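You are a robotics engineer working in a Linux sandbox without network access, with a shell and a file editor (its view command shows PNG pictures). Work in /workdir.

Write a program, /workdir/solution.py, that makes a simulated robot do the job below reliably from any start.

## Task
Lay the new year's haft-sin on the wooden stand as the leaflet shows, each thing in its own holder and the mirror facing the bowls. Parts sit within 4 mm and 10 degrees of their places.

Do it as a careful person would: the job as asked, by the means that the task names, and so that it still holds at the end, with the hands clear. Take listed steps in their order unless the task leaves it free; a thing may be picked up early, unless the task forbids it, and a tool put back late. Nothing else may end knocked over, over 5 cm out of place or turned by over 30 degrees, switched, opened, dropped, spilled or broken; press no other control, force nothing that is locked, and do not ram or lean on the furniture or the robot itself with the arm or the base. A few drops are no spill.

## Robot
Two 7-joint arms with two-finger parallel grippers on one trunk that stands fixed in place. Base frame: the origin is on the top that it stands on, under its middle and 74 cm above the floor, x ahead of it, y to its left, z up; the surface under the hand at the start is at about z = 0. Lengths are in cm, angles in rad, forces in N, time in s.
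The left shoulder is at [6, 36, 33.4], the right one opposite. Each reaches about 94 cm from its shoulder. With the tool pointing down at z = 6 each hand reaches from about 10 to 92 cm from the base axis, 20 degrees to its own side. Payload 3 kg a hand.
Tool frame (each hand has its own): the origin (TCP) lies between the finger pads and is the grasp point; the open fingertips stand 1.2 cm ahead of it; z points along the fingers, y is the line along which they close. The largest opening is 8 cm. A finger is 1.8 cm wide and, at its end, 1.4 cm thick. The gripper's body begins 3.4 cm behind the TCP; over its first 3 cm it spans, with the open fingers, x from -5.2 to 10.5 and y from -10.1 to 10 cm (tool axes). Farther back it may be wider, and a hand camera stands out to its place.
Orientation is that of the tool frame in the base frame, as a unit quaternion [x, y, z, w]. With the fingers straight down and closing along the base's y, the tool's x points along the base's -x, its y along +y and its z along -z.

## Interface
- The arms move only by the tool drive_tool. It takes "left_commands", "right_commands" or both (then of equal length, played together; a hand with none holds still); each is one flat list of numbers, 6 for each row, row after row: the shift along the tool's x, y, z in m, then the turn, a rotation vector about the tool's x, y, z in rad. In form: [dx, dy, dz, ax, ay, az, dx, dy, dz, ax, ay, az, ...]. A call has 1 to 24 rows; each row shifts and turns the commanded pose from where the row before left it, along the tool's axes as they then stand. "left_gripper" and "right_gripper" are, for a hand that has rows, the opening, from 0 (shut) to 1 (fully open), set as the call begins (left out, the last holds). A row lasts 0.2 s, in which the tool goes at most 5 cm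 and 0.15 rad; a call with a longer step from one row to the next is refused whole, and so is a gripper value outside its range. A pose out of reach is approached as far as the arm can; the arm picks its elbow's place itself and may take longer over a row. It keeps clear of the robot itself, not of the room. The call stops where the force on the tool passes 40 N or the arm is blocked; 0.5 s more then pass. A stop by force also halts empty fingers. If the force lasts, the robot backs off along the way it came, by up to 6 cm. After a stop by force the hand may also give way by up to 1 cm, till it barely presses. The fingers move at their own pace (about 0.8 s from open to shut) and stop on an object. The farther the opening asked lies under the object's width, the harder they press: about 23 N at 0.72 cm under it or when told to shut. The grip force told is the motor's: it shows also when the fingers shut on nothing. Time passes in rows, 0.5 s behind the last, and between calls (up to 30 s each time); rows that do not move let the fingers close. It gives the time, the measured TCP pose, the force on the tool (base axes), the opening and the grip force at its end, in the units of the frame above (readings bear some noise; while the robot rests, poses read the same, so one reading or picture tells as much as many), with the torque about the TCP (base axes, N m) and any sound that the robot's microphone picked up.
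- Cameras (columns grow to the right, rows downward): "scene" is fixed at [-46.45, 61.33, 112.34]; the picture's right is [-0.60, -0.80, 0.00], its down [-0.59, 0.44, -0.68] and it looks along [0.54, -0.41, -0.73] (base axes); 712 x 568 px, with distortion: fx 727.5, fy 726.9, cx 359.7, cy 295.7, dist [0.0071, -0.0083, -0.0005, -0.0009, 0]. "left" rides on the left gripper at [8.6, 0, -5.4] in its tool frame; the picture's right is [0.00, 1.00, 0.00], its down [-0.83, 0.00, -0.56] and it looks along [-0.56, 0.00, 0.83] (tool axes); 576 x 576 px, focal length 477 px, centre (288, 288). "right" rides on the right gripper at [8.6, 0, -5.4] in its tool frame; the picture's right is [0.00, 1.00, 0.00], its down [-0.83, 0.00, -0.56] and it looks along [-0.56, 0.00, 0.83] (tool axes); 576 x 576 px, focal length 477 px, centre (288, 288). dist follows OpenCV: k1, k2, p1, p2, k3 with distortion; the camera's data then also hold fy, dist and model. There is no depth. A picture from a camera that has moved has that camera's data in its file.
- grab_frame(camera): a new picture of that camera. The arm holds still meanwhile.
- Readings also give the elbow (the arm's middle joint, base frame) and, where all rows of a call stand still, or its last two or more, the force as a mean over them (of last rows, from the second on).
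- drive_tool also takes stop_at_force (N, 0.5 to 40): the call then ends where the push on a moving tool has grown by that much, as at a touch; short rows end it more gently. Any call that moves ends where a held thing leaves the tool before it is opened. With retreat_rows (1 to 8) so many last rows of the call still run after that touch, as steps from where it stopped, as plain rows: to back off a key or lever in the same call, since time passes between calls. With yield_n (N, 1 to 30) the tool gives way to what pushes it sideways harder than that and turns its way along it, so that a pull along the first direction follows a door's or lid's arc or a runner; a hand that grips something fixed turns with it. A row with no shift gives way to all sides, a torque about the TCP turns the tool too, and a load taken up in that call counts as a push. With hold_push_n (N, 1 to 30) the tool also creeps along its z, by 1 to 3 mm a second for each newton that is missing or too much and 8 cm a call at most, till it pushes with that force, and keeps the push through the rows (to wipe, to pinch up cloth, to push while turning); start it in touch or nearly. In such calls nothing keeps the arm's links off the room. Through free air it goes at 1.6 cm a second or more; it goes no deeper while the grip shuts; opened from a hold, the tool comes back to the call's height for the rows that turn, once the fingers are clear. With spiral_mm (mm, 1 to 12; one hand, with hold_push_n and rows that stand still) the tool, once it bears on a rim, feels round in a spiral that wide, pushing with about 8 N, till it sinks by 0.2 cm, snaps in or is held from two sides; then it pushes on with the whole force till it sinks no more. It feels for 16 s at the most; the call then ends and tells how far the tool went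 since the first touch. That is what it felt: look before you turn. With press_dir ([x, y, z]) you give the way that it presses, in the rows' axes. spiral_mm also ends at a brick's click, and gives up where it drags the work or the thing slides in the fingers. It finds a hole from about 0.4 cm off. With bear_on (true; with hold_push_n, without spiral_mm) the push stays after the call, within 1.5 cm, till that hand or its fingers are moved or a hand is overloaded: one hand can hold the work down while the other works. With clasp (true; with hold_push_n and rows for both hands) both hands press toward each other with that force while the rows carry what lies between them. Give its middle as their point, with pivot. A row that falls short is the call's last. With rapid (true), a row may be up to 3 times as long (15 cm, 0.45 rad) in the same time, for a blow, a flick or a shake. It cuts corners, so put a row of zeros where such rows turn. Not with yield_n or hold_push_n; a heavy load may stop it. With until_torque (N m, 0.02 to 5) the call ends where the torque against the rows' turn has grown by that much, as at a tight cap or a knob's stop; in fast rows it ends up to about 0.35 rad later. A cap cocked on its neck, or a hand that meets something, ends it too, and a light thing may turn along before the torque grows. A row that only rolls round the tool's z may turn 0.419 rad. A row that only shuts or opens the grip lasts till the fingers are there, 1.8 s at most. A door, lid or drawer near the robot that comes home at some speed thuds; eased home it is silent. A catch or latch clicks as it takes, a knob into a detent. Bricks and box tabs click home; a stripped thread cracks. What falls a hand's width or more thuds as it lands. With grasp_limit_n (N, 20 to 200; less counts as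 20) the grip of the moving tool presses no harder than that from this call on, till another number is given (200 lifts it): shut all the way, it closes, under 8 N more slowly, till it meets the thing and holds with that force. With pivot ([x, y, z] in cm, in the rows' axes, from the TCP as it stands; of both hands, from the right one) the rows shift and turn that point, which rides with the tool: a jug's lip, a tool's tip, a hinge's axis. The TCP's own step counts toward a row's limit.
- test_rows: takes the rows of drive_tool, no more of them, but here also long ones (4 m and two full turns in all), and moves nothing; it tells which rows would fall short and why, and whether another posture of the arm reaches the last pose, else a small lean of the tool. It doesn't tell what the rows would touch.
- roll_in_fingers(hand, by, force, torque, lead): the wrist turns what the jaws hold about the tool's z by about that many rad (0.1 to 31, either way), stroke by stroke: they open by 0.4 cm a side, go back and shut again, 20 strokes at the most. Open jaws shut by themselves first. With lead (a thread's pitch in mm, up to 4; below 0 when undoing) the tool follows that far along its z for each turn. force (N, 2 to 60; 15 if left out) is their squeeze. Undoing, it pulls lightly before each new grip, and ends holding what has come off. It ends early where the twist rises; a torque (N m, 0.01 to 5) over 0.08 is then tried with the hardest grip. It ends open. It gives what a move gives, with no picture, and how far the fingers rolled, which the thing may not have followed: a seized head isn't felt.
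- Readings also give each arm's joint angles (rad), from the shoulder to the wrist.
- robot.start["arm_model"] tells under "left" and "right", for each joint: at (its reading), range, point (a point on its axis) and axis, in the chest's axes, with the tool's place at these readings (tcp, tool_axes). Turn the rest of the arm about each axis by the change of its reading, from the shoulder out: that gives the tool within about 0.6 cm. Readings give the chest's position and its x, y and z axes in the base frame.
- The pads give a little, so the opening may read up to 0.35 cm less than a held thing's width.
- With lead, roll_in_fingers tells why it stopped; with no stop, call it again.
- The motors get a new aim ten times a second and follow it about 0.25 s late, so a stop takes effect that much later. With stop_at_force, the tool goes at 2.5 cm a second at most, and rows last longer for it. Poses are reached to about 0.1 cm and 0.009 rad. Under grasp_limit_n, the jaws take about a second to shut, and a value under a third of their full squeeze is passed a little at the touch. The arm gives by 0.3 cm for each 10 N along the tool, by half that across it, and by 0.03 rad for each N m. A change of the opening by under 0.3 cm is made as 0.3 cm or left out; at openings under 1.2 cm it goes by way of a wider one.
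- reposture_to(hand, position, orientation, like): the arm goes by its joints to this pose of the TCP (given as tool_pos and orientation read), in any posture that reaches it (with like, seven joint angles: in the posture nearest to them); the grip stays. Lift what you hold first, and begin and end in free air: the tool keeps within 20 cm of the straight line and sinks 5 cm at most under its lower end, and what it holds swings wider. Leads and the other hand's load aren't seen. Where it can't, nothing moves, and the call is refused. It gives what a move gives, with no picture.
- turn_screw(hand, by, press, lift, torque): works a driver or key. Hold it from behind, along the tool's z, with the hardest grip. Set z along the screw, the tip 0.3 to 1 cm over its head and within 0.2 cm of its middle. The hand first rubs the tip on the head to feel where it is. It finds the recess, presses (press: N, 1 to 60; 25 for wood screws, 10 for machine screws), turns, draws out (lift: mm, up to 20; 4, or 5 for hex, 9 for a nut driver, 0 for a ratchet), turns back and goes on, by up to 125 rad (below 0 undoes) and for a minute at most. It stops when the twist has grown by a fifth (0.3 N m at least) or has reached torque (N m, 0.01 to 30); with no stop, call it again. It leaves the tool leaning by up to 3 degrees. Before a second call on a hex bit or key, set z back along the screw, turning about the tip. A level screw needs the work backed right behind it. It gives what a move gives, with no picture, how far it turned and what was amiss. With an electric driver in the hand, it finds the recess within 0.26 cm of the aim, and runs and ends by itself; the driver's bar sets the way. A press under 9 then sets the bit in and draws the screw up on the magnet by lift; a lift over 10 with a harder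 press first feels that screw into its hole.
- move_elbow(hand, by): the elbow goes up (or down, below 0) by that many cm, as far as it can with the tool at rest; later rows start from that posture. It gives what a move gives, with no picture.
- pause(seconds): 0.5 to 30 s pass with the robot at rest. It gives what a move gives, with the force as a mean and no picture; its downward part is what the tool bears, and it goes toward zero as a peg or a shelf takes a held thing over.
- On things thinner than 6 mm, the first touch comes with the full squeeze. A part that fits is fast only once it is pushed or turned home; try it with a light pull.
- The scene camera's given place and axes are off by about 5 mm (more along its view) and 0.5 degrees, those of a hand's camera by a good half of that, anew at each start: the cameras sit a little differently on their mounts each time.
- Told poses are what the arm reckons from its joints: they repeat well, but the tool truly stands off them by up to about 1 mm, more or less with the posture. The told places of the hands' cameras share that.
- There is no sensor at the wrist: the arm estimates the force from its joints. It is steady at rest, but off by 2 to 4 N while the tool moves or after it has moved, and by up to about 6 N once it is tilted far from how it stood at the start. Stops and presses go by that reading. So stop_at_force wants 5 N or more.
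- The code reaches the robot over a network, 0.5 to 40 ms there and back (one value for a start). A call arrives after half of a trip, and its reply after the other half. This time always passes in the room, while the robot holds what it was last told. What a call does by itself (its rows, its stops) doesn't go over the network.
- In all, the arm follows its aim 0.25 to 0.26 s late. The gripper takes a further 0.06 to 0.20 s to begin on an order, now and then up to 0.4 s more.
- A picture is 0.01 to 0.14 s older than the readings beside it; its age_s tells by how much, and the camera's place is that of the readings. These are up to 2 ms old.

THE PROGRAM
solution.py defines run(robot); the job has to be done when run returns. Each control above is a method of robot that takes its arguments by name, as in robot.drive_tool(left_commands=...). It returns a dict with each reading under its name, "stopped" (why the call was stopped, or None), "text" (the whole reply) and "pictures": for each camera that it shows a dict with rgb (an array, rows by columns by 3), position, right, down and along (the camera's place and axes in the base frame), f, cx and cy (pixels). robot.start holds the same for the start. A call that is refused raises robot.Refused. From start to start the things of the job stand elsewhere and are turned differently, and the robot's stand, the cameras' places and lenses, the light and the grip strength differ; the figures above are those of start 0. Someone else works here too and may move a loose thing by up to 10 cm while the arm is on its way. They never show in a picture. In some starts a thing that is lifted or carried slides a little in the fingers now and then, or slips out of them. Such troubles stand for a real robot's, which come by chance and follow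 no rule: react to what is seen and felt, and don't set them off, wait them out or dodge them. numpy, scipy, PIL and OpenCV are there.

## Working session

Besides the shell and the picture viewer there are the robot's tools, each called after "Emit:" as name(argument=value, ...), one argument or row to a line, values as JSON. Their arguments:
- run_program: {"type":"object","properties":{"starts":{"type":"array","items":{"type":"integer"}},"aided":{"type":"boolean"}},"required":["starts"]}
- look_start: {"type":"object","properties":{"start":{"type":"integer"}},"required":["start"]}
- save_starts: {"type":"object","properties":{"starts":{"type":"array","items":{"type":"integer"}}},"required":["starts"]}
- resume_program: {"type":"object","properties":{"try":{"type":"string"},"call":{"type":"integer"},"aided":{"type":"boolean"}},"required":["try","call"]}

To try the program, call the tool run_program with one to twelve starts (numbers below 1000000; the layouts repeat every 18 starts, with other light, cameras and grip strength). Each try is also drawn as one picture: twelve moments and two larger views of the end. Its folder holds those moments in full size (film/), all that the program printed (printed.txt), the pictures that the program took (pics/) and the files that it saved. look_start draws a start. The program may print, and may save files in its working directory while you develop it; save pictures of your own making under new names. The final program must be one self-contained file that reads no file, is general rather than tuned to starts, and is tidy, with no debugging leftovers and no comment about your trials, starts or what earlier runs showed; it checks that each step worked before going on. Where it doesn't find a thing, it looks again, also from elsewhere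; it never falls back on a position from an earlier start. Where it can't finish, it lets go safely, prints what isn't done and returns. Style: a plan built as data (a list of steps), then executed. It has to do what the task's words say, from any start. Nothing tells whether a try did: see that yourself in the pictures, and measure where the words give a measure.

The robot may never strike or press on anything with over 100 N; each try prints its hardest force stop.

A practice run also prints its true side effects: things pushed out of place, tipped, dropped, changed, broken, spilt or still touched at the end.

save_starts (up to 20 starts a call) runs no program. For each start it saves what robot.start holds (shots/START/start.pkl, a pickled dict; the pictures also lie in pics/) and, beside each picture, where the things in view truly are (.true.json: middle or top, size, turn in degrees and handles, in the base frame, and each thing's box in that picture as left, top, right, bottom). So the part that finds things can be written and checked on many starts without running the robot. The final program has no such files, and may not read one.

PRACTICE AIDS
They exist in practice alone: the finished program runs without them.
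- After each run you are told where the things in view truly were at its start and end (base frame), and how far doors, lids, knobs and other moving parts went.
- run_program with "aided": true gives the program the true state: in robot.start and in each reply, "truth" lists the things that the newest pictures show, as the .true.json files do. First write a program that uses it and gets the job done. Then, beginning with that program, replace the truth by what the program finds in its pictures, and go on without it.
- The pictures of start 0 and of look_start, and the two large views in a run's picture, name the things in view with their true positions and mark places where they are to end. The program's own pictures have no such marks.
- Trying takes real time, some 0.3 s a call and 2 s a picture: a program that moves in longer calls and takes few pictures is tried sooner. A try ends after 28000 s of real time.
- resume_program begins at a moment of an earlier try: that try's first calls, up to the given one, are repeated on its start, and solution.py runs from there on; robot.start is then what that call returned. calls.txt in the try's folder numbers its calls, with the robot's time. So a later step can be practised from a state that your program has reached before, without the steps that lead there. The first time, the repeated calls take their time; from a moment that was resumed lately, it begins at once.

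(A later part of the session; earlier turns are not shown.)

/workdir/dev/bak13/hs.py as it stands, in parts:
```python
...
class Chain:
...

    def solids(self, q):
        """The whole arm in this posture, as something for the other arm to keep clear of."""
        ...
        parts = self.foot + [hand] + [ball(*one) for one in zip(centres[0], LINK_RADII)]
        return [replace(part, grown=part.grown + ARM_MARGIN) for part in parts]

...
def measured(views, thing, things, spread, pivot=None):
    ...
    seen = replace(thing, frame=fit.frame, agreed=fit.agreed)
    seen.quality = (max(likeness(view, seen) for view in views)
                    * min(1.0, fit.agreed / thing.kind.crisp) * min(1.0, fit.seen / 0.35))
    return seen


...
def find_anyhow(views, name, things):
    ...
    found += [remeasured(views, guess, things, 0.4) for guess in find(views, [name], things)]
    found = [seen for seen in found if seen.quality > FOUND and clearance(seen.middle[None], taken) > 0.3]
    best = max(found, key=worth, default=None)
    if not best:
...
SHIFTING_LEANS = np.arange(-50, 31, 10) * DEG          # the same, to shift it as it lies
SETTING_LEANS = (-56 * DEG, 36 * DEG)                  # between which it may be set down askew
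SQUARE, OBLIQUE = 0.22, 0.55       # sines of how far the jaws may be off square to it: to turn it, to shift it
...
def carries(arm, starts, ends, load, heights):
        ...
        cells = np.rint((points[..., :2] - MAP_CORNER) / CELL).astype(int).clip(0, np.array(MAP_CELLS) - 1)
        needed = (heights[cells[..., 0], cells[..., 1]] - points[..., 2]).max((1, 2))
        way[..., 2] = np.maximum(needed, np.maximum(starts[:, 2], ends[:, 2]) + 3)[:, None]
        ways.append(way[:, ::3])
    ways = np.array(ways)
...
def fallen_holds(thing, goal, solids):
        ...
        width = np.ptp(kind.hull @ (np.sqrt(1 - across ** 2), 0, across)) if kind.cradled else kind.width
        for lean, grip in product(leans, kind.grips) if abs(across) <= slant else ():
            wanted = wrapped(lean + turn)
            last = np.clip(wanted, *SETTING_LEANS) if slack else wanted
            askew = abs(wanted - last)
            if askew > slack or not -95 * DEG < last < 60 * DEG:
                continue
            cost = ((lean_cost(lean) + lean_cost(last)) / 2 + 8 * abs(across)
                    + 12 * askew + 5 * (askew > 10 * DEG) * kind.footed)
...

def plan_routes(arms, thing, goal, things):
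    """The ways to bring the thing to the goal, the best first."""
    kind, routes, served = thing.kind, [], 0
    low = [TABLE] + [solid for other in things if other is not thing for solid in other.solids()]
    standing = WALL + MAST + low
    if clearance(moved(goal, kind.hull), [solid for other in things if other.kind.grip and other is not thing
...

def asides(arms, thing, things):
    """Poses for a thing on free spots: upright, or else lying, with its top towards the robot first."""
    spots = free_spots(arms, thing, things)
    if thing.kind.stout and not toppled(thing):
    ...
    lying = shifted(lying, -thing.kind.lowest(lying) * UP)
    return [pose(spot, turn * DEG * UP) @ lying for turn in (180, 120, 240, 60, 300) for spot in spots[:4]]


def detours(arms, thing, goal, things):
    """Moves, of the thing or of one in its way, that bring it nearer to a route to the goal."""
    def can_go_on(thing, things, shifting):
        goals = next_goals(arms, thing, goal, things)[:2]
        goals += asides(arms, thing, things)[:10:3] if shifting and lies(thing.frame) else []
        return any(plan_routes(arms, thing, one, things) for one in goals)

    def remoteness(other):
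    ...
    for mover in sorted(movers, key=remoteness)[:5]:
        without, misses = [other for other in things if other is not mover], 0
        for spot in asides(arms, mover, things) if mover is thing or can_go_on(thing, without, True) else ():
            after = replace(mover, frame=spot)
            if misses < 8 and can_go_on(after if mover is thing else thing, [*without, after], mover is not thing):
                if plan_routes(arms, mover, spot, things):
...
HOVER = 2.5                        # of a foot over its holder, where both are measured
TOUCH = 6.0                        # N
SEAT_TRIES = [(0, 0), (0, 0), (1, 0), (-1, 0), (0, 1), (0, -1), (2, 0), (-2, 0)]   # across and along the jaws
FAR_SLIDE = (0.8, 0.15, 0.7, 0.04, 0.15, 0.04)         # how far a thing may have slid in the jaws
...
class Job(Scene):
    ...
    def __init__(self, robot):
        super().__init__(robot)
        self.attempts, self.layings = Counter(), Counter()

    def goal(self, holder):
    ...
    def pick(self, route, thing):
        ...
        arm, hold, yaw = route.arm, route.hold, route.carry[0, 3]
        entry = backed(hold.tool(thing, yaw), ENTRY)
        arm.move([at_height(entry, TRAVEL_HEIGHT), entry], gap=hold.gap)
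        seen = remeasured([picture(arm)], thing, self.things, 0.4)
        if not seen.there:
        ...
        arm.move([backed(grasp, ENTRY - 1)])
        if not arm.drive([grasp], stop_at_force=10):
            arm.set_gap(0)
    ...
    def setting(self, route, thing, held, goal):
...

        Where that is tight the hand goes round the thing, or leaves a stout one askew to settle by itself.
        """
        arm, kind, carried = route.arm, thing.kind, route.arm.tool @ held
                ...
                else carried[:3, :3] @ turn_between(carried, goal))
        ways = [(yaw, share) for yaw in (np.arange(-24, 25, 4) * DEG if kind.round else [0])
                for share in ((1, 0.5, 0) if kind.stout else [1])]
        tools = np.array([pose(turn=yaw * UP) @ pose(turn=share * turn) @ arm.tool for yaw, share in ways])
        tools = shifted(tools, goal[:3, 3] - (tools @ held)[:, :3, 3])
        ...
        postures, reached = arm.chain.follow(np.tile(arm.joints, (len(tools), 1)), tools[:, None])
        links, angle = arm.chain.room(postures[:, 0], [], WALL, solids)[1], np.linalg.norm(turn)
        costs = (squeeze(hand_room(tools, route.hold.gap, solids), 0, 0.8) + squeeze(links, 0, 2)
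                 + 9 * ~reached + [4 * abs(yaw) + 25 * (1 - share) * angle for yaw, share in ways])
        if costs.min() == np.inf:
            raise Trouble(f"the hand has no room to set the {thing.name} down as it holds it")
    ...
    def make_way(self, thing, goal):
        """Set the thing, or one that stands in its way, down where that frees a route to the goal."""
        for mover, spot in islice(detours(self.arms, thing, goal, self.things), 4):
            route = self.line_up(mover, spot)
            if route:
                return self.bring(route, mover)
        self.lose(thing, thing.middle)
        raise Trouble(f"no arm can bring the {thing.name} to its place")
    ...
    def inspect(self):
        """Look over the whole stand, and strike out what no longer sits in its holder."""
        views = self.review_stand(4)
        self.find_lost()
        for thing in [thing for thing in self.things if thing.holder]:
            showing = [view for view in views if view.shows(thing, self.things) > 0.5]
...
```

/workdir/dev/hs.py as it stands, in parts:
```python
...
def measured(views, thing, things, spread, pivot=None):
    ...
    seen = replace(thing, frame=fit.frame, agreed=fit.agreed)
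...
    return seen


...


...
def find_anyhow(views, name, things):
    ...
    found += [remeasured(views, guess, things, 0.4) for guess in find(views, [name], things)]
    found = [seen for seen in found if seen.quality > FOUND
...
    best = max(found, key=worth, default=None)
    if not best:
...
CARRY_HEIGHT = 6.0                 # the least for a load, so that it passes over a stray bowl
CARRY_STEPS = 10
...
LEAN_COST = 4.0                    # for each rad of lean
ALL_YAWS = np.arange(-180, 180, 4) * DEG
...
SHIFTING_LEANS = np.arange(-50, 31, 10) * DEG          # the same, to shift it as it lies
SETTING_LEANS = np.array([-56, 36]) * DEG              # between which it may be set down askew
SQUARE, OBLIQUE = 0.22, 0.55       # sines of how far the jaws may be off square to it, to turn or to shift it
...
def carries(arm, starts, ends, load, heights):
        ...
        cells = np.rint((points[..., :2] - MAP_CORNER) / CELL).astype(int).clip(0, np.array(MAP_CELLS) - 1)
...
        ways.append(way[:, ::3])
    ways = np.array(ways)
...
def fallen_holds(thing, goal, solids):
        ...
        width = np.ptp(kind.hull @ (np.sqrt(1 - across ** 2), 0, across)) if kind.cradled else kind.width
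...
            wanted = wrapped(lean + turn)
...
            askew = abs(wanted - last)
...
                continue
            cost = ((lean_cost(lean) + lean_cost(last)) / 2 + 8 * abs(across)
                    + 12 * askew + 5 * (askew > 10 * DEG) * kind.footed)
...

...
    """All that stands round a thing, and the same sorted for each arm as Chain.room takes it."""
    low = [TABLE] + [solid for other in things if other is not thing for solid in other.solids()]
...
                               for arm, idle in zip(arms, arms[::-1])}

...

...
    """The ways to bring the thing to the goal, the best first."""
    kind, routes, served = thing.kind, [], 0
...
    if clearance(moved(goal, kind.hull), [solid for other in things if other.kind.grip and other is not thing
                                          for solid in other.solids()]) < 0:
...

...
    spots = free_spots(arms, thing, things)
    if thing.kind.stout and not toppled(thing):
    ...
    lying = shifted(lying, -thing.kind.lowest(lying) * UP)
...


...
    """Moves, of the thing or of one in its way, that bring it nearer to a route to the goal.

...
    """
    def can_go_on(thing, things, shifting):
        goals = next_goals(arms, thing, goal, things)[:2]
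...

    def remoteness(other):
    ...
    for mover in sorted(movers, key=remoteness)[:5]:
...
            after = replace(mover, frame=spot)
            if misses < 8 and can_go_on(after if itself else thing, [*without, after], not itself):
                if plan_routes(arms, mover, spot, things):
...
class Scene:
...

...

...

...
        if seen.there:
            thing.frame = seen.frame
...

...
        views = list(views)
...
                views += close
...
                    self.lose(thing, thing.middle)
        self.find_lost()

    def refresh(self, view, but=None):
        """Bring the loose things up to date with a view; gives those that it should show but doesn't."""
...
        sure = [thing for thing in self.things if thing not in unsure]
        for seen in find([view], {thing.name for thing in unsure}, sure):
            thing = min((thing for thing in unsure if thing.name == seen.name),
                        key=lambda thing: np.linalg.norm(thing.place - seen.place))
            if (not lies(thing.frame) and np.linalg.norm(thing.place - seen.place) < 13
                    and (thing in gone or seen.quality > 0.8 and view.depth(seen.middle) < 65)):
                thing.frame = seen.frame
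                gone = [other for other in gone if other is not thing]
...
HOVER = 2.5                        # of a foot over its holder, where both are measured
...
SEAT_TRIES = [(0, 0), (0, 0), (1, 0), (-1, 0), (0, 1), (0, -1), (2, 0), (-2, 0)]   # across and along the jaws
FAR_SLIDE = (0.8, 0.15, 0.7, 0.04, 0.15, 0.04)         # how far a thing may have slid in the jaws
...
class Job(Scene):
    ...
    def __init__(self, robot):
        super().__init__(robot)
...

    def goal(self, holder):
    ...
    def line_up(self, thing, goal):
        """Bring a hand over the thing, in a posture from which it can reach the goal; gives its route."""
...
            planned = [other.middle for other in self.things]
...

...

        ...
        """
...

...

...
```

```bash
cd /workdir/dev; export OMP_NUM_THREADS=1 OPENBLAS_NUM_THREADS=1; diff <(cat p1_shapes.py p2_arm.py p3_sight.py p4_find.py p5_route.py p6_scene.py p7_job.py) hs.py | head -3; grep -c "def recount\|def come_down\|def mistaken\|WARY" p*.py; python - <<'EOF'
from ed import sub
# A: identity
sub('p4_find.py',
'''    seen.quality = (max(likeness(view, seen) for view in views)
                    * min(1.0, fit.agreed / thing.kind.crisp) * min(1.0, fit.seen / 0.35))
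    return seen
''','''    alike = max(likeness(view, seen) for view in views)
    seen.quality = alike * min(1.0, fit.agreed / thing.kind.crisp) * min(1.0, fit.seen / 0.35)
    if alike < HINT and fit.agreed > 0.6 and thing.kind.footed and filled_otherwise(views, seen):
        seen.agreed = 0.0
    return seen


def filled_otherwise(views, bowl):
    """Whether a bowl clearly shows the filling of another kind."""
    return any(likeness(view, replace(bowl, name=name)) > 0.7
               for view in views for name, kind in KINDS.items() if kind.footed)
''',
'''    found = [seen for seen in found if seen.quality > FOUND and clearance(seen.middle[None], taken) > 0.3]
''','''    found = [seen for seen in found if seen.quality > FOUND
             and clearance(np.array([seen.middle, seen.solids()[0].frame[:3, 3]]), taken) > 0.3]
''')
# B, C: planner
sub('p5_route.py',
'''        needed = (heights[cells[..., 0], cells[..., 1]] - points[..., 2]).max((1, 2))
        way[..., 2] = np.maximum(needed, np.maximum(starts[:, 2], ends[:, 2]) + 3)[:, None]
''','''        needed = heights[cells[..., 0], cells[..., 1]] - points[..., 2]
        needed[:, :3] *= needed[:, :3] < TRAVEL_HEIGHT         # it may set out from close by a wall
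        way[..., 2] = np.maximum(needed.max((1, 2)), np.maximum(starts[:, 2], ends[:, 2]) + 3)[:, None]
''',
'''CARRY_STEPS = 10
''','''CARRY_STEPS = 10
WARY = 3.0                         # more room to the idle arm, for routes that the robot must not refuse
''',
'''        for lean, grip in product(leans, kind.grips) if abs(across) <= slant else ():
            wanted = wrapped(lean + turn)
            last = np.clip(wanted, *SETTING_LEANS) if slack else wanted
            askew = abs(wanted - last)
            if askew > slack or not -95 * DEG < last < 60 * DEG:
                continue
''','''        for lean, grip, daring in product(leans, kind.grips, (1, 0.3)) if abs(across) <= slant else ():
            wanted = wrapped(lean + turn)
            last = np.clip(wanted, *daring * SETTING_LEANS) if slack else wanted
            askew = abs(wanted - last)
            if askew > slack or not -95 * DEG < last < 60 * DEG or daring < 1 and not (kind.cradled and askew):
                continue
''',
'''SETTING_LEANS = (-56 * DEG, 36 * DEG)                  # between''','''SETTING_LEANS = np.array([-56, 36]) * DEG              # between''',
'''def surroundings(arms, thing, things):
    """All that stands round a thing, and the same sorted for each arm as Chain.room takes it."""
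    low = [TABLE] + [solid for other in things if other is not thing for solid in other.solids()]
    return WALL + MAST + low, {arm: (MAST + idle.chain.solids(PARKED), WALL, low)
''','''def surroundings(arms, thing, things, margin=0.0):
    """All that stands round a thing, and the same sorted for each arm as Chain.room takes it."""
    low = [TABLE] + [solid for other in things if other is not thing for solid in other.solids()]
    return WALL + MAST + low, {arm: (MAST + idle.chain.solids(PARKED, margin), WALL, low)
''',
'''def plan_routes(arms, thing, goal, things):
    """The ways to bring the thing to the goal, the best first."""
    kind, routes, served = thing.kind, [], 0
    standing, solids = surroundings(arms, thing, things)
''','''def plan_routes(arms, thing, goal, things, margin=0.0):
    """The ways to bring the thing to the goal, the best first."""
    kind, routes, served = thing.kind, [], 0
    standing, solids = surroundings(arms, thing, things, margin)
''',
'''def asides(arms, thing, things):
    """Poses for a thing on free spots: upright, or else lying, with its top towards the robot first."""
''','''def asides(arms, thing, things, tried):
    """Poses for a thing on free spots: upright, or else lying, turned in ways that were not tried first."""
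''',
'''    return [pose(spot, turn * DEG * UP) @ lying for turn in (180, 120, 240, 60, 300) for spot in spots[:4]]
''','''    turns = np.roll([180, 120, 240, 60, 300], -tried) * DEG
    return [pose(spot, turn * UP) @ lying for turn in turns for spot in spots[:4]]
''',
'''def detours(arms, thing, goal, things):
    """Moves, of the thing or of one in its way, that bring it nearer to a route to the goal."""
    def can_go_on(thing, things, shifting):
        goals = next_goals(arms, thing, goal, things)[:2]
        goals += asides(arms, thing, things)[:10:3] if shifting and lies(thing.frame) else []
        return any(plan_routes(arms, thing, one, things) for one in goals)
''','''def detours(arms, thing, goal, things, shifts):
    """Moves, of the thing or of one in its way, that bring it nearer to a route to the goal.

    shifts tells for each kind how often it was shifted as it lay.
    """
    def can_go_on(thing, things, shifting):
        goals = next_goals(arms, thing, goal, things)[:2]
        goals += asides(arms, thing, things, 0)[:10:3] if shifting and lies(thing.frame) else []
        return any(plan_routes(arms, thing, one, things, WARY) for one in goals)
''',
'''        without, misses = [other for other in things if other is not mover], 0
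        for spot in asides(arms, mover, things) if mover is thing or can_go_on(thing, without, True) else ():
            after, itself = replace(mover, frame=spot), mover is thing
''','''        without, misses, itself = [other for other in things if other is not mover], 0, mover is thing
        helps = itself or can_go_on(thing, without, True)
        for spot in asides(arms, mover, things, shifts[mover.name]) if helps else ():
            after = replace(mover, frame=spot)
''')
sub('p2_arm.py','''    def solids(self, q):''','''    def solids(self, q, margin=0.0):''',
'''grown=part.grown + ARM_MARGIN) for part in parts]''','''grown=part.grown + ARM_MARGIN + margin) for part in parts]''')
# D: recount
sub('p6_scene.py',
'''    def refresh(self, view, but=None):
        """Bring the loose things up to date with a view; gives those that it should show but doesn't."""
        unsure = [thing for thing in self.things if thing.kind.grip and not thing.holder and thing is not but]
        gone = []
        for thing in unsure[:]:
            if view.shows(thing, self.things) > 0.7 and view.depth(thing.middle) < 65:
                seen = remeasured([view], thing, self.things, 0.5)
                if seen.there:
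                    thing.frame = seen.frame
                    unsure.remove(thing)
                else:
                    gone.append(thing)
''','''    def loose(self):
        return [thing for thing in self.things if thing.kind.grip and not thing.holder]

    def in_sight(self, view, thing):
        return view.shows(thing, self.things) > 0.7 and view.depth(thing.middle) < 65

    def follow(self, thing, views):
        """Whether the views show the thing about where it was; if so they set its place right."""
        seen = remeasured(views, thing, self.things, 0.5)
        if seen.there:
            thing.frame = seen.frame
        return seen.there

    def recount(self, things, views=()):
        """Look anew for those of the things that neither the views nor a closer look show in their place."""
        views = list(views)
        for thing in things:
            if not any(self.in_sight(view, thing) and self.follow(thing, [view]) for view in views):
                close = self.look_round(thing.middle, 2)
                views += close
                if close and not self.follow(thing, close):
                    self.lose(thing, thing.middle)
        self.find_lost()

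    def refresh(self, view, but=None):
        """Bring the loose things up to date with a view; gives those that it should show but doesn't."""
        unsure = [thing for thing in self.loose() if thing is not but]
        in_sight = [thing for thing in unsure if self.in_sight(view, thing)]
        gone = [thing for thing in in_sight if not self.follow(thing, [view])]
        unsure = [thing for thing in unsure if thing in gone or thing not in in_sight]
''')
sub('p7_job.py',
'''        self.attempts, self.layings = Counter(), Counter()
''','''        self.attempts, self.layings, self.shifts = Counter(), Counter(), Counter()
''',
'''        for _ in range(4):
            planned = [other.middle for other in self.things]
            for route in varied(plan_routes(self.arms, thing, goal, self.things)):
                self.take_over(route.arm)
                if self.travel(route.arm, route.joints) and route.arm.can_follow(route.path):
                    break
            else:
                return None
            if thing in self.refresh(picture(route.arm)):
                self.lose(thing, thing.middle)
                raise Trouble(f"the {thing.name} is not where it was seen")
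            if all(np.linalg.norm(other.middle - was) < 1 for other, was in zip(self.things, planned)):
                return route
''','''        doubted = []
        for _ in range(5):
            planned = [other.middle for other in self.things]
            for route in (route for margin in (0.0, WARY)
                          for route in varied(plan_routes(self.arms, thing, goal, self.things, margin))):
                self.take_over(route.arm)
                if self.travel(route.arm, route.joints) and route.arm.can_follow(route.path):
                    break
            else:
                return None
            gone = [other for other in self.refresh(picture(route.arm)) if other not in doubted]
            if thing in gone:
                self.lose(thing, thing.middle)
                raise Trouble(f"the {thing.name} is not where it was seen")
            if gone:
                doubted += gone
                self.recount(gone)
            elif all(np.linalg.norm(other.middle - was) < 1 for other, was in zip(self.things, planned)):
                return route
''',
'''        entry = backed(hold.tool(thing, yaw), ENTRY)
        arm.move([at_height(entry, TRAVEL_HEIGHT), entry], gap=hold.gap)
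''','''        come_down(arm, backed(hold.tool(thing, yaw), ENTRY), hold.gap)
''',
'''        Where that is tight the hand goes round the thing, or leaves a stout one askew to settle by itself.
''','''        Where that is tight the hand goes round the thing, or leaves it askew to settle by itself.
''',
'''        ways = [(yaw, share) for yaw in (np.arange(-24, 25, 4) * DEG if kind.round else [0])
                for share in ((1, 0.5, 0) if kind.stout else [1])]
''','''        ways = list(product(np.arange(-24, 25, 4) * DEG if kind.round else [0], (1, 0.5, 0)))
''',
'''        links, angle = arm.chain.room(postures[:, 0], [], WALL, solids)[1], np.linalg.norm(turn)
        costs = (squeeze(hand_room(tools, route.hold.gap, solids), 0, 0.8) + squeeze(links, 0, 2)
                 + 9 * ~reached + [4 * abs(yaw) + 25 * (1 - share) * angle for yaw, share in ways])
''','''        links = arm.chain.room(postures[:, 0], [], WALL, solids)[1]
        askew = np.linalg.norm(turn) * (25 if kind.stout else 400)
        costs = (squeeze(hand_room(tools, route.hold.gap, solids), -0.15, 0.8) + squeeze(links, 0, 2)
                 + 9 * ~reached + [4 * abs(yaw) + (1 - share) * askew for yaw, share in ways])
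''',
'''                arm.set_gap(0)
                arm.move([at_height(entry, TRAVEL_HEIGHT), entry])
                arm.drive([first, last], stride=1.0, stop_at_force=10)
''','''                come_down(arm, entry, 0.0)
                arm.drive([first, last], stride=1.0, stop_at_force=BUMP)
''',
'''        if not arm.drive([grasp], stop_at_force=10):''','''        if not arm.drive([grasp], stop_at_force=BUMP):''',
'''TOUCH = 6.0                        # N
''','''TOUCH, BUMP = 6.0, 10.0            # forces in N that end a move: one that seeks a touch, one that shouldn't
''',
'''        for mover, spot in islice(detours(self.arms, thing, goal, self.things), 4):
            route = self.line_up(mover, spot)
            if route:
                return self.bring(route, mover)
''','''        for mover, spot in islice(detours(self.arms, thing, goal, self.things, self.shifts), 4):
            route = self.line_up(mover, spot)
            if route:
                self.shifts[mover.name] += lies(spot)
                return self.bring(route, mover)
''',
'''        """Look over the whole stand, and strike out what no longer sits in its holder."""
        views = self.review_stand(4)
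        self.find_lost()
''','''        """Look over the stand and the loose things, and strike out what no longer sits in its holder."""
        views = self.review_stand(4)
        self.recount(self.loose(), views)
''',
'''def insert(arm, tool, rim, footed):''','''def come_down(arm, entry, gap):
    """Lower the empty hand to a pose, gently where it could meet something that was put there meanwhile."""
    arm.move([at_height(entry, TRAVEL_HEIGHT), at_height(entry, max(entry[2, 3], 13.0))], gap=gap)
    arm.move([entry], stop_at_force=BUMP)


def insert(arm, tool, rim, footed):''')
sub('t_mc.py','d=next(detours(arms,th,goal,things),None)','d=next(detours(arms,th,goal,things,Counter()),None)')
sub('t_mc1.py','asides(arms,th,things)','asides(arms,th,things,0)'); sub('t_case.py','asides(arms,th,things)','asides(arms,th,things,0)')
sub('tracer.py',"if caller in('sightings','refresh',","if caller in('sightings','refresh','follow',","oi=Trouble.__init__","wrap(Scene,'recount',before=lambda job,ths,*v:v or say('  TROUBLE doubt',[t.name for t in ths]))\noi=Trouble.__init__")
EOF
./build.sh; awk 'length>110{print FILENAME": "FNR": "length}' p*.py; python -m pyflakes hs.py 2>&1 | head
```

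```text
p1_shapes.py:0
p2_arm.py:0
p3_sight.py:0
p4_find.py:0
p5_route.py:0
p6_scene.py:0
p7_job.py:0
p5_route.py: 227: 111
python3.13: No module named pyflakes
```

```bash
cd /workdir/dev; export OMP_NUM_THREADS=1 OPENBLAS_NUM_THREADS=1; python - <<'EOF'
from ed import sub
sub('p5_route.py',
'''        needed = heights[cells[..., 0], cells[..., 1]] - points[..., 2]
        needed[:, :3] *= needed[:, :3] < TRAVEL_HEIGHT         # it may set out from close by a wall
        way[..., 2] = np.maximum(needed.max((1, 2)), np.maximum(starts[:, 2], ends[:, 2]) + 3)[:, None]
''','''        tops = heights[cells[..., 0], cells[..., 1]]
        tops[:, :3] *= tops[:, :3] < TRAVEL_HEIGHT             # it may set out from close by a wall
        needed = (tops - points[..., 2]).max((1, 2))
        way[..., 2] = np.maximum(needed, np.maximum(starts[:, 2], ends[:, 2]) + 3)[:, None]
''',
'''        for lean, grip, daring in product(leans, kind.grips, (1, 0.3)) if abs(across) <= slant else ():
            wanted = wrapped(lean + turn)
            last = np.clip(wanted, *daring * SETTING_LEANS) if slack else wanted
            askew = abs(wanted - last)
            if askew > slack or not -95 * DEG < last < 60 * DEG or daring < 1 and not (kind.cradled and askew):
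                continue
''','''        for lean, grip, daring in product(leans, kind.grips, darings) if abs(across) <= slant else ():
            wanted = wrapped(lean + turn)
            last = np.clip(wanted, *daring * SETTING_LEANS) if slack else wanted
            askew = abs(wanted - last)
            if askew > slack or not -95 * DEG < last < 60 * DEG or daring < 1 and not askew:
                continue
''',
'''    slant, leans = SQUARE, RIGHTING_LEANS
''','''    slant, leans, darings = SQUARE, RIGHTING_LEANS, (1, 0.3) if kind.cradled else (1,)
''')
sub('p6_scene.py','''        """Look anew for those of the things that neither the views nor a closer look show in their place."""''',
'''        """Strike out those of the things that neither the views nor a closer look show in their place."""''',
'''                    self.lose(thing, thing.middle)
        self.find_lost()
''','''                    self.lose(thing, thing.middle)
''')
sub('p7_job.py','''            if thing in gone:
                self.lose(thing, thing.middle)
                raise Trouble(f"the {thing.name} is not where it was seen")
            if gone:
                doubted += gone
                self.recount(gone)
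            elif all(np.linalg.norm(other.middle - was) < 1 for other, was in zip(self.things, planned)):
                return route
''','''            doubted += gone
            self.recount(gone)
            if self.missing(MOVABLE):
                raise Trouble(f"the {self.missing(MOVABLE)[0]} is not where it was seen")
            if not gone and np.abs(np.subtract([other.middle for other in self.things], planned)).max() < 0.8:
                return route
''','''        self.recount(self.loose(), views)
''','''        self.recount(self.loose(), views)
        self.find_lost()
''')
sub('tracer.py',"v or say('  TROUBLE doubt'","v or not ths or say('  TROUBLE doubt'")
EOF
./build.sh; awk 'length>110{print FILENAME": "FNR": "length}' p*.py
cat > t_case3.py <<'EOF'
from t_case import *
def one(c):
    arms,things,th,goal=make(*c); out=[str(c)]; t0=time.process_time()
    if th.name=='apple':
        for m in (0,WARY): print(m,[(r.arm.side[0],np.round(np.array(r.hold.leans)/DEG).tolist(),round(r.cost)) for r in varied(plan_routes(arms,th,goal,things,m))],'%.0fs'%(time.process_time()-t0),flush=True)
    ok=chain(arms,things,th,goal,out); print(*out,ok,'%.0fs'%(time.process_time()-t0),flush=True)
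if __name__=='__main__':
    with Pool(2) as p: p.map(one,[(123,'apple',(57,0),110,180),CASES['a'],(111,'wheatgrass',(75.0,42.2),93,-16),(111,'wheatgrass',(74.9,26.8),93,33),(111,'wheatgrass',(75,34.6),93,7),CASES['b']],1)
EOF
timeout 560 python t_case3.py
```

```text
0 [('l', [-31.0, 36.0], 42), ('l', [-36.0, 36.0], 45), ('l', [9.0, -56.0], 47)] 5s
(111, 'wheatgrass', (72.7, 43.5), 93, 37) >[33. -8.]~(20,20)t93 >[ 12. -12.](-46,36)t11 lay[-58. -58.] True 18s
3.0 [('l', [-31.0, 11.0], 24), ('l', [-31.0, 11.0], 26), ('l', [-31.0, 11.0], 26), ('l', [-31.0, 11.0], 28), ('l', [14.0, -17.0], 28)] 20s
(111, 'wheatgrass', (75.0, 42.2), 93, -16) >[ 33. -10.]~(30,30)t93 >[ 12. -12.](29,-56)t8 lay[-58. -58.] True 18s
(111, 'wheatgrass', (74.9, 26.8), 93, 33) >[33. -8.]~(30,30)t93 >[ 12. -12.](-46,36)t11 lay[-58. -58.] True 20s
(123, 'apple', (57, 0), 110, 180) >[ 34. -19.](-31,36)t43 >[57. -0.]~(0,0)t43 >[ 35. -19.](-31,11)t1 lay[0. 0.] True 62s
(111, 'wheatgrass', (75, 34.6), 93, 7) >[33. -9.]~(20,20)t93 >[ 12. -12.](-46,36)t11 lay[-58. -58.] True 18s
(115, 'wheatgrass', (17.8, 28.0), 93, -127) PUSHr[6. 6.]lean25 >[58. 21.]~(-40,-40)t93 >[51.  9.](39,-54)t0 lay[-58. -58.] True 139s
```

```bash
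cd /workdir/dev; cat > falls.json <<'EOF'
{"111":["wheatgrass"],"115":["wheatgrass"],"121":["wheatgrass","candle"],"123":["wheatgrass","apple"],"131":["candle","samanu","coins"],"132":["apple","garlic","vinegar"]}
EOF
sed -i 's/; job.lose(th,th.middle+job.push_free(th)) if 0 else None//' x_fall.py
```

```text
(no output)
```

Emit:
run_program(
  starts=[111,115,121,123,131,132],
  aided=true,
)

```text
start 111: the program ran to its end; ended at 1145 s after 673 calls; force stops 0; side effects: none; picture: runs/039_start111/film.png
truly, at the start (base frame, cm): samanu bowl middle [55.6, 26.2, 2.0], turned 176.0 degrees; coin bowl middle [13.4, 3.5, 2.0], turned -150.0 degrees; oleaster bowl middle [43.3, 71.7, 2.4], turned 78.0 degrees; garlic bowl middle [41.8, -24.0, 2.9], turned 132.0 degrees; wheatgrass bowl middle [67.6, 48.1, 4.4], turned -144.0 degrees; small apple middle [14.7, 47.6, 2.6], turned -109.0 degrees; brass mirror middle [42.2, 52.5, 9.1], turned -105.0 degrees; red taper candle middle [41.0, 59.6, 6.3], turned -105.0 degrees; red taper candle middle [37.7, 47.0, 6.3], turned -105.0 degrees; yellow wooden egg middle [49.0, -8.6, 2.7], turned 70.0 degrees; leaflet middle [65.1, -8.1, 13.3], turned -86.0 degrees; candle holder middle [40.5, 53.0, 1.4], turned -105.0 degrees; egg rest middle [43.0, -11.5, 1.0], turned -90.0 degrees; wooden stand middle [33.2, 20.0, 2.1], turned -90.0 degrees
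truly, at the end (base frame, cm): sumac bowl middle [27.5, 36.1, 4.1], turned -102.0 degrees; samanu bowl middle [26.8, 28.0, 3.8], turned -136.0 degrees; coin bowl middle [26.5, 20.0, 3.8], turned -162.0 degrees; oleaster bowl middle [26.9, 12.1, 4.2], turned 168.0 degrees; vinegar bowl middle [27.6, 4.0, 3.6], turned 44.0 degrees; garlic bowl middle [34.6, 28.6, 4.7], turned -135.0 degrees; wheatgrass bowl middle [34.2, 20.1, 6.2], turned -64.0 degrees; small apple middle [34.6, 11.6, 4.4], turned 22.0 degrees; brass mirror middle [41.2, 20.0, 10.1], turned -90.0 degrees; red taper candle middle [40.8, 8.5, 7.3], turned 159.0 degrees; blue wooden egg middle [35.1, 36.6, 4.5], turned 49.0 degrees; red taper candle middle [40.8, 31.5, 7.3], turned -129.0 degrees; yellow wooden egg middle [35.1, 3.4, 4.5], turned 122.0 degrees

start 115: the program ran to its end; ended at 2895 s after 1341 calls; force stops 0; side effects: none; picture: runs/039_start115/film.png
truly, at the start (base frame, cm): sumac bowl middle [30.3, -22.2, 2.3], turned 42.0 degrees; samanu bowl middle [5.4, 16.1, 2.0], turned -12.0 degrees; oleaster bowl middle [63.9, 37.2, 2.4], turned -26.0 degrees; vinegar bowl middle [15.1, 2.4, 1.8], turned -96.0 degrees; garlic bowl middle [34.6, -32.1, 2.9], turned -91.0 degrees; wheatgrass bowl middle [26.8, 38.9, 4.4], turned 168.0 degrees; small apple middle [18.3, 45.8, 2.6], turned -68.0 degrees; brass mirror middle [44.9, 35.9, 9.1], turned -88.0 degrees; red taper candle middle [41.7, 42.3, 6.3], turned -88.0 degrees; red taper candle middle [42.2, 29.3, 6.3], turned -88.0 degrees; yellow wooden egg middle [48.1, -18.9, 2.7], turned -83.0 degrees; leaflet middle [64.1, -20.7, 13.3], turned -94.0 degrees; candle holder middle [43.1, 35.8, 1.4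], turned -88.0 degrees; egg rest middle [43.0, -26.5, 1.0], turned -90.0 degrees; wooden stand middle [33.2, 5.0, 2.1], turned -90.0 degrees
truly, at the end (base frame, cm): samanu bowl middle [5.4, 16.1, 2.0], turned -12.0 degrees; coin bowl middle [22.6, -35.3, 2.0], turned -67.0 degrees; oleaster bowl middle [63.9, 37.2, 2.4], turned -26.0 degrees; vinegar bowl middle [15.1, 2.4, 1.8], turned -96.0 degrees; garlic bowl middle [34.6, 13.5, 4.7], turned 40.0 degrees; wheatgrass bowl middle [34.2, 5.1, 6.2], turned -164.0 degrees; small apple middle [34.3, -3.5, 4.4], turned 180.0 degrees; brass mirror middle [41.2, 4.9, 10.1], turned -90.0 degrees; red taper candle middle [40.8, -6.5, 7.3], turned -161.0 degrees; blue wooden egg middle [7.4, -19.1, 2.7], turned -126.0 degrees; red taper candle middle [40.8, 16.5, 7.3], turned -91.0 degrees; yellow wooden egg middle [54.3, -5.6, 1.9], turned -83.0 degrees
Stopped: the yellow egg does not come to sit in the right cup.
Not done: step 6, the yellow egg into the right cup.
Not done: step 6, the blue egg into the left cup.
Not done: step 7, the samanu into the second front ring.
Not done: step 7, the sumac into the first front ring.
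Not done: step 8, the vinegar into the fifth front ring.
Not done: step 8, the oleaster into the fourth front ring.
Not done: step 8, the coins into the third front ring.

start 121: the program ran to its end; ended at 2745 s after 1301 calls; force stops 0; side effects: none; picture: runs/039_start121/film.png
truly, at the start (base frame, cm): sumac bowl middle [17.5, 3.5, 2.3], turned 65.0 degrees; samanu bowl middle [15.0, 16.1, 2.0], turned -126.0 degrees; oleaster bowl middle [25.3, 35.5, 2.4], turned -94.0 degrees; vinegar bowl middle [30.4, -24.6, 1.8], turned 15.0 degrees; garlic bowl middle [14.3, -16.3, 2.9], turned 106.0 degrees; wheatgrass bowl middle [53.9, 24.9, 4.4], turned -15.0 degrees; small apple middle [25.0, 60.0, 2.6], turned -156.0 degrees; brass mirror middle [42.9, 44.9, 9.1], turned -58.0 degrees; red taper candle middle [36.9, 48.7, 6.3], turned -58.0 degrees; blue wooden egg middle [16.4, -5.8, 2.7], turned 112.0 degrees; red taper candle middle [43.8, 37.8, 6.3], turned -58.0 degrees; yellow wooden egg middle [49.2, -6.2, 2.7], turned 167.0 degrees; candle holder middle [41.3, 43.9, 1.4], turned -58.0 degrees; leaflet middle [65.0, -17.9, 13.3], turned -86.0 degrees; wooden stand middle [33.2, 10.0, 2.1], turned -90.0 degrees; egg rest middle [43.0, -21.5, 1.0], turned -90.0 degrees
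truly, at the end (base frame, cm): sumac bowl middle [17.5, 3.5, 2.3], turned 65.0 degrees; samanu bowl middle [15.0, 16.1, 2.0], turned -126.0 degrees; coin bowl middle [2.7, -16.7, 2.0], turned -58.0 degrees; oleaster bowl middle [25.3, 35.5, 2.4], turned -94.0 degrees; vinegar bowl middle [30.4, -24.6, 1.8], turned 15.0 degrees; garlic bowl middle [14.3, -16.3, 2.9], turned 106.0 degrees; small apple middle [25.0, 60.0, 2.6], turned -156.0 degrees; brass mirror middle [41.2, 10.0, 10.1], turned -90.0 degrees; red taper candle middle [40.8, -1.5, 7.3], turned -158.0 degrees; blue wooden egg middle [16.4, -5.8, 2.7], turned 112.0 degrees; red taper candle middle [40.8, 21.5, 7.3], turned 40.0 degrees; yellow wooden egg middle [49.2, -6.2, 2.7], turned 167.0 degrees
Stopped: the wheatgrass does not come to sit in the back middle ring.
Not done: step 4, the wheatgrass into the back middle ring.
Not done: step 5, the apple into the back right ring.
Not done: step 5, the garlic into the back left ring.
Not done: step 6, the yellow egg into the right cup.
Not done: step 6, the blue egg into the left cup.
Not done: step 7, the samanu into the second front ring.
Not done: step 7, the sumac into the first front ring.
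Not done: step 8, the vinegar into the fifth front ring.
Not done: step 8, the oleaster into the fourth front ring.
Not done: step 8, the coins into the third front ring.

start 123: the program ran to its end; ended at 3694 s after 2043 calls; force stops 0; side effects: none; picture: runs/039_start123/film.png
truly, at the start (base frame, cm): samanu bowl middle [31.1, 35.7, 2.0], turned -138.0 degrees; coin bowl middle [17.1, -45.8, 2.0], turned -99.0 degrees; vinegar bowl middle [39.1, -57.7, 1.8], turned 149.0 degrees; garlic bowl middle [32.4, -46.4, 2.9], turned 164.0 degrees; wheatgrass bowl middle [48.7, 38.5, 4.4], turned -36.0 degrees; small apple middle [56.4, 14.5, 2.6], turned 45.0 degrees; brass mirror middle [43.2, 20.7, 9.1], turned -103.0 degrees; red taper candle middle [41.7, 27.7, 6.3], turned -103.0 degrees; blue wooden egg middle [48.9, -37.0, 2.7], turned 50.0 degrees; red taper candle middle [38.8, 15.1, 6.3], turned -103.0 degrees; yellow wooden egg middle [49.1, -24.1, 2.7], turned -63.0 degrees; candle holder middle [41.4, 21.1, 1.4], turned -103.0 degrees; leaflet middle [64.4, -33.7, 13.3], turned -89.0 degrees; wooden stand middle [33.2, -10.0, 2.1], turned -90.0 degrees; egg rest middle [43.0, -41.5, 1.0], turned -90.0 degrees
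truly, at the end (base frame, cm): sumac bowl middle [10.9, -21.0, 2.3], turned 44.0 degrees; vinegar bowl middle [39.1, -57.7, 1.8], turned 149.0 degrees; small apple middle [34.2, -18.2, 4.5], turned -54.0 degrees; brass mirror middle [49.4, -8.9, 2.3], turned -85.0 degrees; blue wooden egg middle [48.9, -37.0, 2.7], turned 50.0 degrees; red taper candle middle [40.5, 1.6, 7.3], turned -113.0 degrees; yellow wooden egg middle [49.1, -24.1, 2.7], turned -63.0 degrees
Stopped: the mirror was not found.
Not done: step 2, the mirror into the slot.
Not done: step 5, the apple into the back right ring.
Not done: step 5, the garlic into the back left ring.
Not done: step 6, the yellow egg into the right cup.
Not done: step 6, the blue egg into the left cup.
Not done: step 7, the samanu into the second front ring.
Not done: step 7, the sumac into the first front ring.
Not done: step 8, the vinegar into the fifth front ring.
Not done: step 8, the oleaster into the fourth front ring.
Not done: step 8, the coins into the third front ring.

start 131: the program ran to its end; ended at 1587 s after 888 calls; force stops 0; side effects: none; picture: runs/039_start131/film.png
truly, at the start (base frame, cm): sumac bowl middle [10.1, -8.9, 2.3], turned -145.0 degrees; samanu bowl middle [36.7, 24.8, 2.0], turned 44.0 degrees; coin bowl middle [30.4, -45.9, 2.0], turned 70.0 degrees; oleaster bowl middle [13.5, 19.2, 2.4], turned 95.0 degrees; vinegar bowl middle [8.7, -20.7, 1.8], turned -32.0 degrees; garlic bowl middle [35.1, -34.9, 2.9], turned 173.0 degrees; wheatgrass bowl middle [25.6, 38.7, 4.4], turned -18.0 degrees; small apple middle [35.1, 38.7, 2.6], turned -112.0 degrees; brass mirror middle [51.6, 27.9, 9.1], turned -123.0 degrees; red taper candle middle [52.6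, 34.9, 6.3], turned -123.0 degrees; blue wooden egg middle [48.7, -52.7, 2.7], turned -124.0 degrees; red taper candle middle [45.6, 24.0, 6.3], turned -123.0 degrees; yellow wooden egg middle [52.6, -10.7, 2.7], turned -152.0 degrees; candle holder middle [50.1, 28.8, 1.4], turned -123.0 degrees; wooden stand middle [33.2, -5.0, 2.1], turned -90.0 degrees; leaflet middle [65.6, -39.1, 13.3], turned -90.0 degrees
truly, at the end (base frame, cm): sumac bowl middle [27.5, 11.1, 4.1], turned -173.0 degrees; samanu bowl middle [26.9, 3.0, 3.8], turned 149.0 degrees; coin bowl middle [26.5, -4.9, 3.8], turned 32.0 degrees; oleaster bowl middle [26.7, -13.0, 4.2], turned 159.0 degrees; vinegar bowl middle [27.5, -21.0, 3.6], turned -104.0 degrees; garlic bowl middle [34.5, 3.4, 4.7], turned -63.0 degrees; wheatgrass bowl middle [34.1, -5.0, 6.2], turned 108.0 degrees; blue wooden egg middle [35.1, 11.6, 4.5], turned -30.0 degrees; red taper candle middle [40.9, 6.5, 7.3], turned 120.0 degrees

start 132: the program ran to its end; ended at 546 s after 358 calls; force stops 0; side effects: none; picture: runs/039_start132/film.png
truly, at the start (base frame, cm): sumac bowl middle [23.5, -18.1, 2.3], turned 86.0 degrees; samanu bowl middle [13.6, 57.4, 2.0], turned -4.0 degrees; coin bowl middle [35.0, -38.4, 2.0], turned -109.0 degrees; oleaster bowl middle [26.9, 38.0, 2.4], turned -167.0 degrees; vinegar bowl middle [32.0, -16.4, 1.8], turned -103.0 degrees; garlic bowl middle [12.8, -12.2, 2.9], turned -100.0 degrees; wheatgrass bowl middle [32.0, 59.5, 4.4], turned 135.0 degrees; small apple middle [53.4, 27.4, 2.6], turned -4.0 degrees; brass mirror middle [41.1, 41.7, 9.1], turned -80.0 degrees; red taper candle middle [37.0, 47.6, 6.3], turned -80.0 degrees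; blue wooden egg middle [11.0, 1.1, 2.7], turned 117.0 degrees; red taper candle middle [39.3, 34.8, 6.3], turned -80.0 degrees; yellow wooden egg middle [21.6, -33.8, 2.7], turned 114.0 degrees; candle holder middle [39.3, 41.4, 1.4], turned -80.0 degrees; leaflet middle [62.5, -15.0, 13.3], turned -81.0 degrees; wooden stand middle [33.2, 10.0, 2.1], turned -90.0 degrees
truly, at the end (base frame, cm): sumac bowl middle [23.5, -18.1, 2.3], turned 86.0 degrees; samanu bowl middle [13.6, 57.4, 2.0], turned -4.0 degrees; coin bowl middle [35.0, -38.4, 2.0], turned -109.0 degrees; vinegar bowl middle [32.0, -16.4, 1.8], turned -103.0 degrees; garlic bowl middle [12.8, -12.2, 2.9], turned -100.0 degrees; small apple middle [53.4, 27.4, 2.6], turned -4.0 degrees; brass mirror middle [41.6, 10.0, 10.1], turned -90.0 degrees; red taper candle middle [37.0, 47.6, 6.3], turned -80.0 degrees; blue wooden egg middle [11.0, 1.1, 2.7], turned 117.0 degrees; red taper candle middle [39.3, 34.8, 6.3], turned -80.0 degrees; yellow wooden egg middle [21.6, -33.8, 2.7], turned 114.0 degrees
Stopped: the mirror was not found.
Not done: step 2, the mirror into the slot.
Not done: step 3, the candle into the left socket.
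Not done: step 3, the candle into the right socket.
Not done: step 4, the wheatgrass into the back middle ring.
Not done: step 5, the apple into the back right ring.
Not done: step 5, the garlic into the back left ring.
Not done: step 6, the yellow egg into the right cup.
Not done: step 6, the blue egg into the left cup.
Not done: step 7, the samanu into the second front ring.
Not done: step 7, the sumac into the first front ring.
Not done: step 8, the vinegar into the fifth front ring.
Not done: step 8, the oleaster into the fourth front ring.
Not done: step 8, the coins into the third front ring.
```

```bash
cd /workdir/dev; cat > c.sh <<'EOF'
#!/bin/bash
sed 's/np.float64//g;s/array//g;s/  */ /g' | cut -c1-${1:-160}
EOF
chmod +x c.sh; head -42 ../runs/039_start132/trace.txt | ./c.sh 170
```

```text
 v[16, 17] confirmed candle q0.83 a0.58 change [ 0.13 0.7 0. -0.74 0.12 0. ] tilt 0.8 err [-0.03 0.04 0. ] truetilt 0
survey t 106.2 views 18 [('garlic', (0.69))] missing [] [33.39 9.94 0. 0. 0. -0.26] [ 0.12 -0.03 0.23 0.2 -0.24 0.2 ] [ 0.1 -0.2 -0.06 -0.14 0.13 -0.06]
LAY mirror slot t 106.2 call 69
 route mirror ('left', ([ 41.05, 41.87, 26.3 , -80.02, 0. ]), ([ 41.39, 9.9 , 26.3 , -90.26, 0. ]), (5.4), 14.2, 0.0) cpu 13
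 v[19] pick mirror q0.90 a0.82 change [ 0.16 -0.11 0. -0. -0.43 0.91] tilt 0.3 err [ 0.14 0.12 -0. ] truetilt 0
 held [-0.02 0. 14.2 ] gap 0.82
 NO TRAVEL right [-1.33 -0. -0.17 1.9 0. 1.4 -0.75] [ 0.77 -0.39 0.62 2.77 -0.51 0.51 1.55]
 watch True [(30, 28)]
 v[21, 20] sight_in_hand mirror q1.00 a0.91 change [ 0.12 -0.02 0.09 0.23 0.25 -0.08] tilt 0.0 err [ 0.04 -0.01 0.16] truetilt 0
 v[21, 20] sight_in_hand mirror q1.00 a0.89 change [ 0.13 -0.02 0.09 0.24 0.3 -0.1 ] tilt 0.0 err [ 0.04 -0.01 0.16] truetilt 0
 v[21, 20] sight_in_hand mirror q1.00 a0.89 change [ 0.14 -0.03 1.29 0.23 0.29 -0.11] tilt 0.0 err [ 0.04 -0.02 0.16] truetilt 0
 v[21, 20] sight_in_hand mirror q0.80 a0.56 change [-0.1 0.04 0.25 -0.24 -1.55 -0.12] tilt 1.9 err [ 0.04 -0.04 -2.06] truetilt 0
 v[21, 20] sight_in_hand mirror q0.60 a0.42 change [ 0.26 -0.1 -0.24 -0.18 0.63 -0.62] tilt 0.0 err [-0.09 -0.07 -3.77] truetilt 0
 touch miss [ 0.03 -0.04 -0.03] gap 0.82 seated
 v[22] sits mirror q0.76 a0.71 change [ 0.38 -0.07 0. 0.54 2.91 -0. ] tilt 3.0 err [ 0.17 -0.17 0.01] truetilt 3
 sits False mirror off [ 0.38 -0.07 -0. ] tilt 3.0 q0.76
 v[23, 24, 25] sits mirror q0.95 a0.67 change [ 0.34 -0. -0.01 0.36 3.45 -0. ] tilt 3.5 err [ 0.13 -0.1 0.01] truetilt 3
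 sits False mirror off [ 0.34 -0. -0.01] tilt 3.5 q0.95
LAY mirror slot t 178.2 call 114
 SEARCH ('mirror',) [41.39 9.9 2. ]
 TROUBLE DEADEND the mirror was not found
VERDICT BAD [33.2, 10.0, 2.1] mirror [0.4 0. 0. ] tilt 3 candleL [-1.5 13.3 -1. ] tilt 0 candleR unseen wheatgrass [-2.2 49.5 -1.8] tilt 0 apple [18.9 25.9 -1.8] tilt 0 g
END t 545.6 cpu 35 views 80 MB 249
```

```bash
cd /workdir/dev; export OMP_NUM_THREADS=1 OPENBLAS_NUM_THREADS=1; sed -n 1,30p p4_find.py; cat > t_mir2.py <<'EOF'
from devlib import *
V=run_views('039_start132',only=range(22,32))
vs=[V[26],V[27]]; things=V[27].things; print([t.name for t in things])
k=KINDS['mirror']
for f in likely_frames(vs,hiding(vs,[]),k,4): print(f[:3,3],heading(f)/DEG,[round(likeness(v,Thing('mirror',grounded(f,things))),2) for v in vs])
for s in sightings(vs,'mirror',things): print('s',s.place,heading(s.frame)/DEG,s.quality,s.agreed)
sheet([draw(V[i],[],0.6) for i in (26,27,28)],3,1,'a.png')
EOF
python t_mir2.py
```

```text
# ------------------------------------------------------------------------------ finding things

def likely_frames(views, masks, kind, count):
    """The places on the table where the kind's colours match best."""
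    shares = {}
    for colour, points in kind.marks.items():
        for z in np.unique(points[:, 2]):
            hits = 0
            for view, mask in zip(views, masks):
                known = mask * view.telling(colour)
                hits = hits + view.laid_flat(np.dstack([view.colour(colour) * known, known]), z)
            shares[colour, z] = (hits[..., 0] + 0.03) / (hits[..., 1] + 0.1)
    headings = [0.0] if kind.round else np.arange(-180, 180, 5) * DEG
    scores = np.ones((len(headings), *MAP_CELLS), np.float32)
    for score, yaw in zip(scores, headings):
        for colour, points in kind.marks.items():
            cells = np.rint(moved(pose(turn=(0, 0, yaw)), points)[:, :2] / CELL).astype(int)
            share = sum(np.roll(shares[colour, z], -cell, (0, 1)) for cell, z in zip(cells, points[:, 2]))
            score *= (share / len(points)) ** (1 / len(kind.marks))
    best = scores.max(0)
    standing_out = cv2.GaussianBlur(best, (0, 0), 1) - 0.6 * cv2.GaussianBlur(best, (0, 0), 4 / CELL)
    frames = []
    for _ in range(count):
        row, column = np.unravel_index(np.argmax(standing_out), MAP_CELLS)
        if standing_out[row, column] < 0.15:
            break
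        place = (MAP_CORNER[0] + row * CELL, MAP_CORNER[1] + column * CELL, 0)
        frames.append(pose(place, (0, 0, headings[np.argmax(scores[:, row, column])])))
        cv2.circle(standing_out, (int(column), int(row)), int(3 / CELL), 0, -1)
    return frames
['stand', 'leaflet', 'rack', 'egg rest', 'sumac', 'coins', 'oleaster', 'vinegar', 'blue egg', 'apple', 'candle', 'wheatgrass', 'yellow egg', 'samanu', 'garlic', 'candle']
[41.5  9.   0. ] -165.0 [np.float32(0.37), np.float32(0.15)]
[44. 11.  0.] -115.0 [np.float32(0.6), np.float32(0.38)]
[35.5  8.   0. ] 145.0 [np.float32(0.34), np.float32(0.3)]
[40.5  6.   0. ] 105.0 [np.float32(0.19), np.float32(0.44)]
s [42.29  8.63  1.8 ] 15.042414658331586 0.30297673966762795 0.35766423357664234
s [41.47  9.9   1.8 ] 11.194351785957949 0.2929383509033911 0.39316239316239315
s [42.78  9.13  0.  ] 62.89850357061278 0.08949181024646347 0.1893939393939394
s [46.42 12.16  0.  ] 70.62335290705074 0.04515260130494506 0.21153846153846154
s [33.96  7.65  1.8 ] -34.96773794682417 0.047215498244214005 0.22033898305084745
s [35.39  8.8   1.8 ] -34.23604543877047 0.16538547978851467 0.2796610169491525
s [40.52  7.6   1.8 ] 104.27383752254805 0.02475111272369399 0.21008403361344538
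s [39.09  7.26  1.8 ] 106.52514751818303 0.05756599974522393 0.1774193548387097
```

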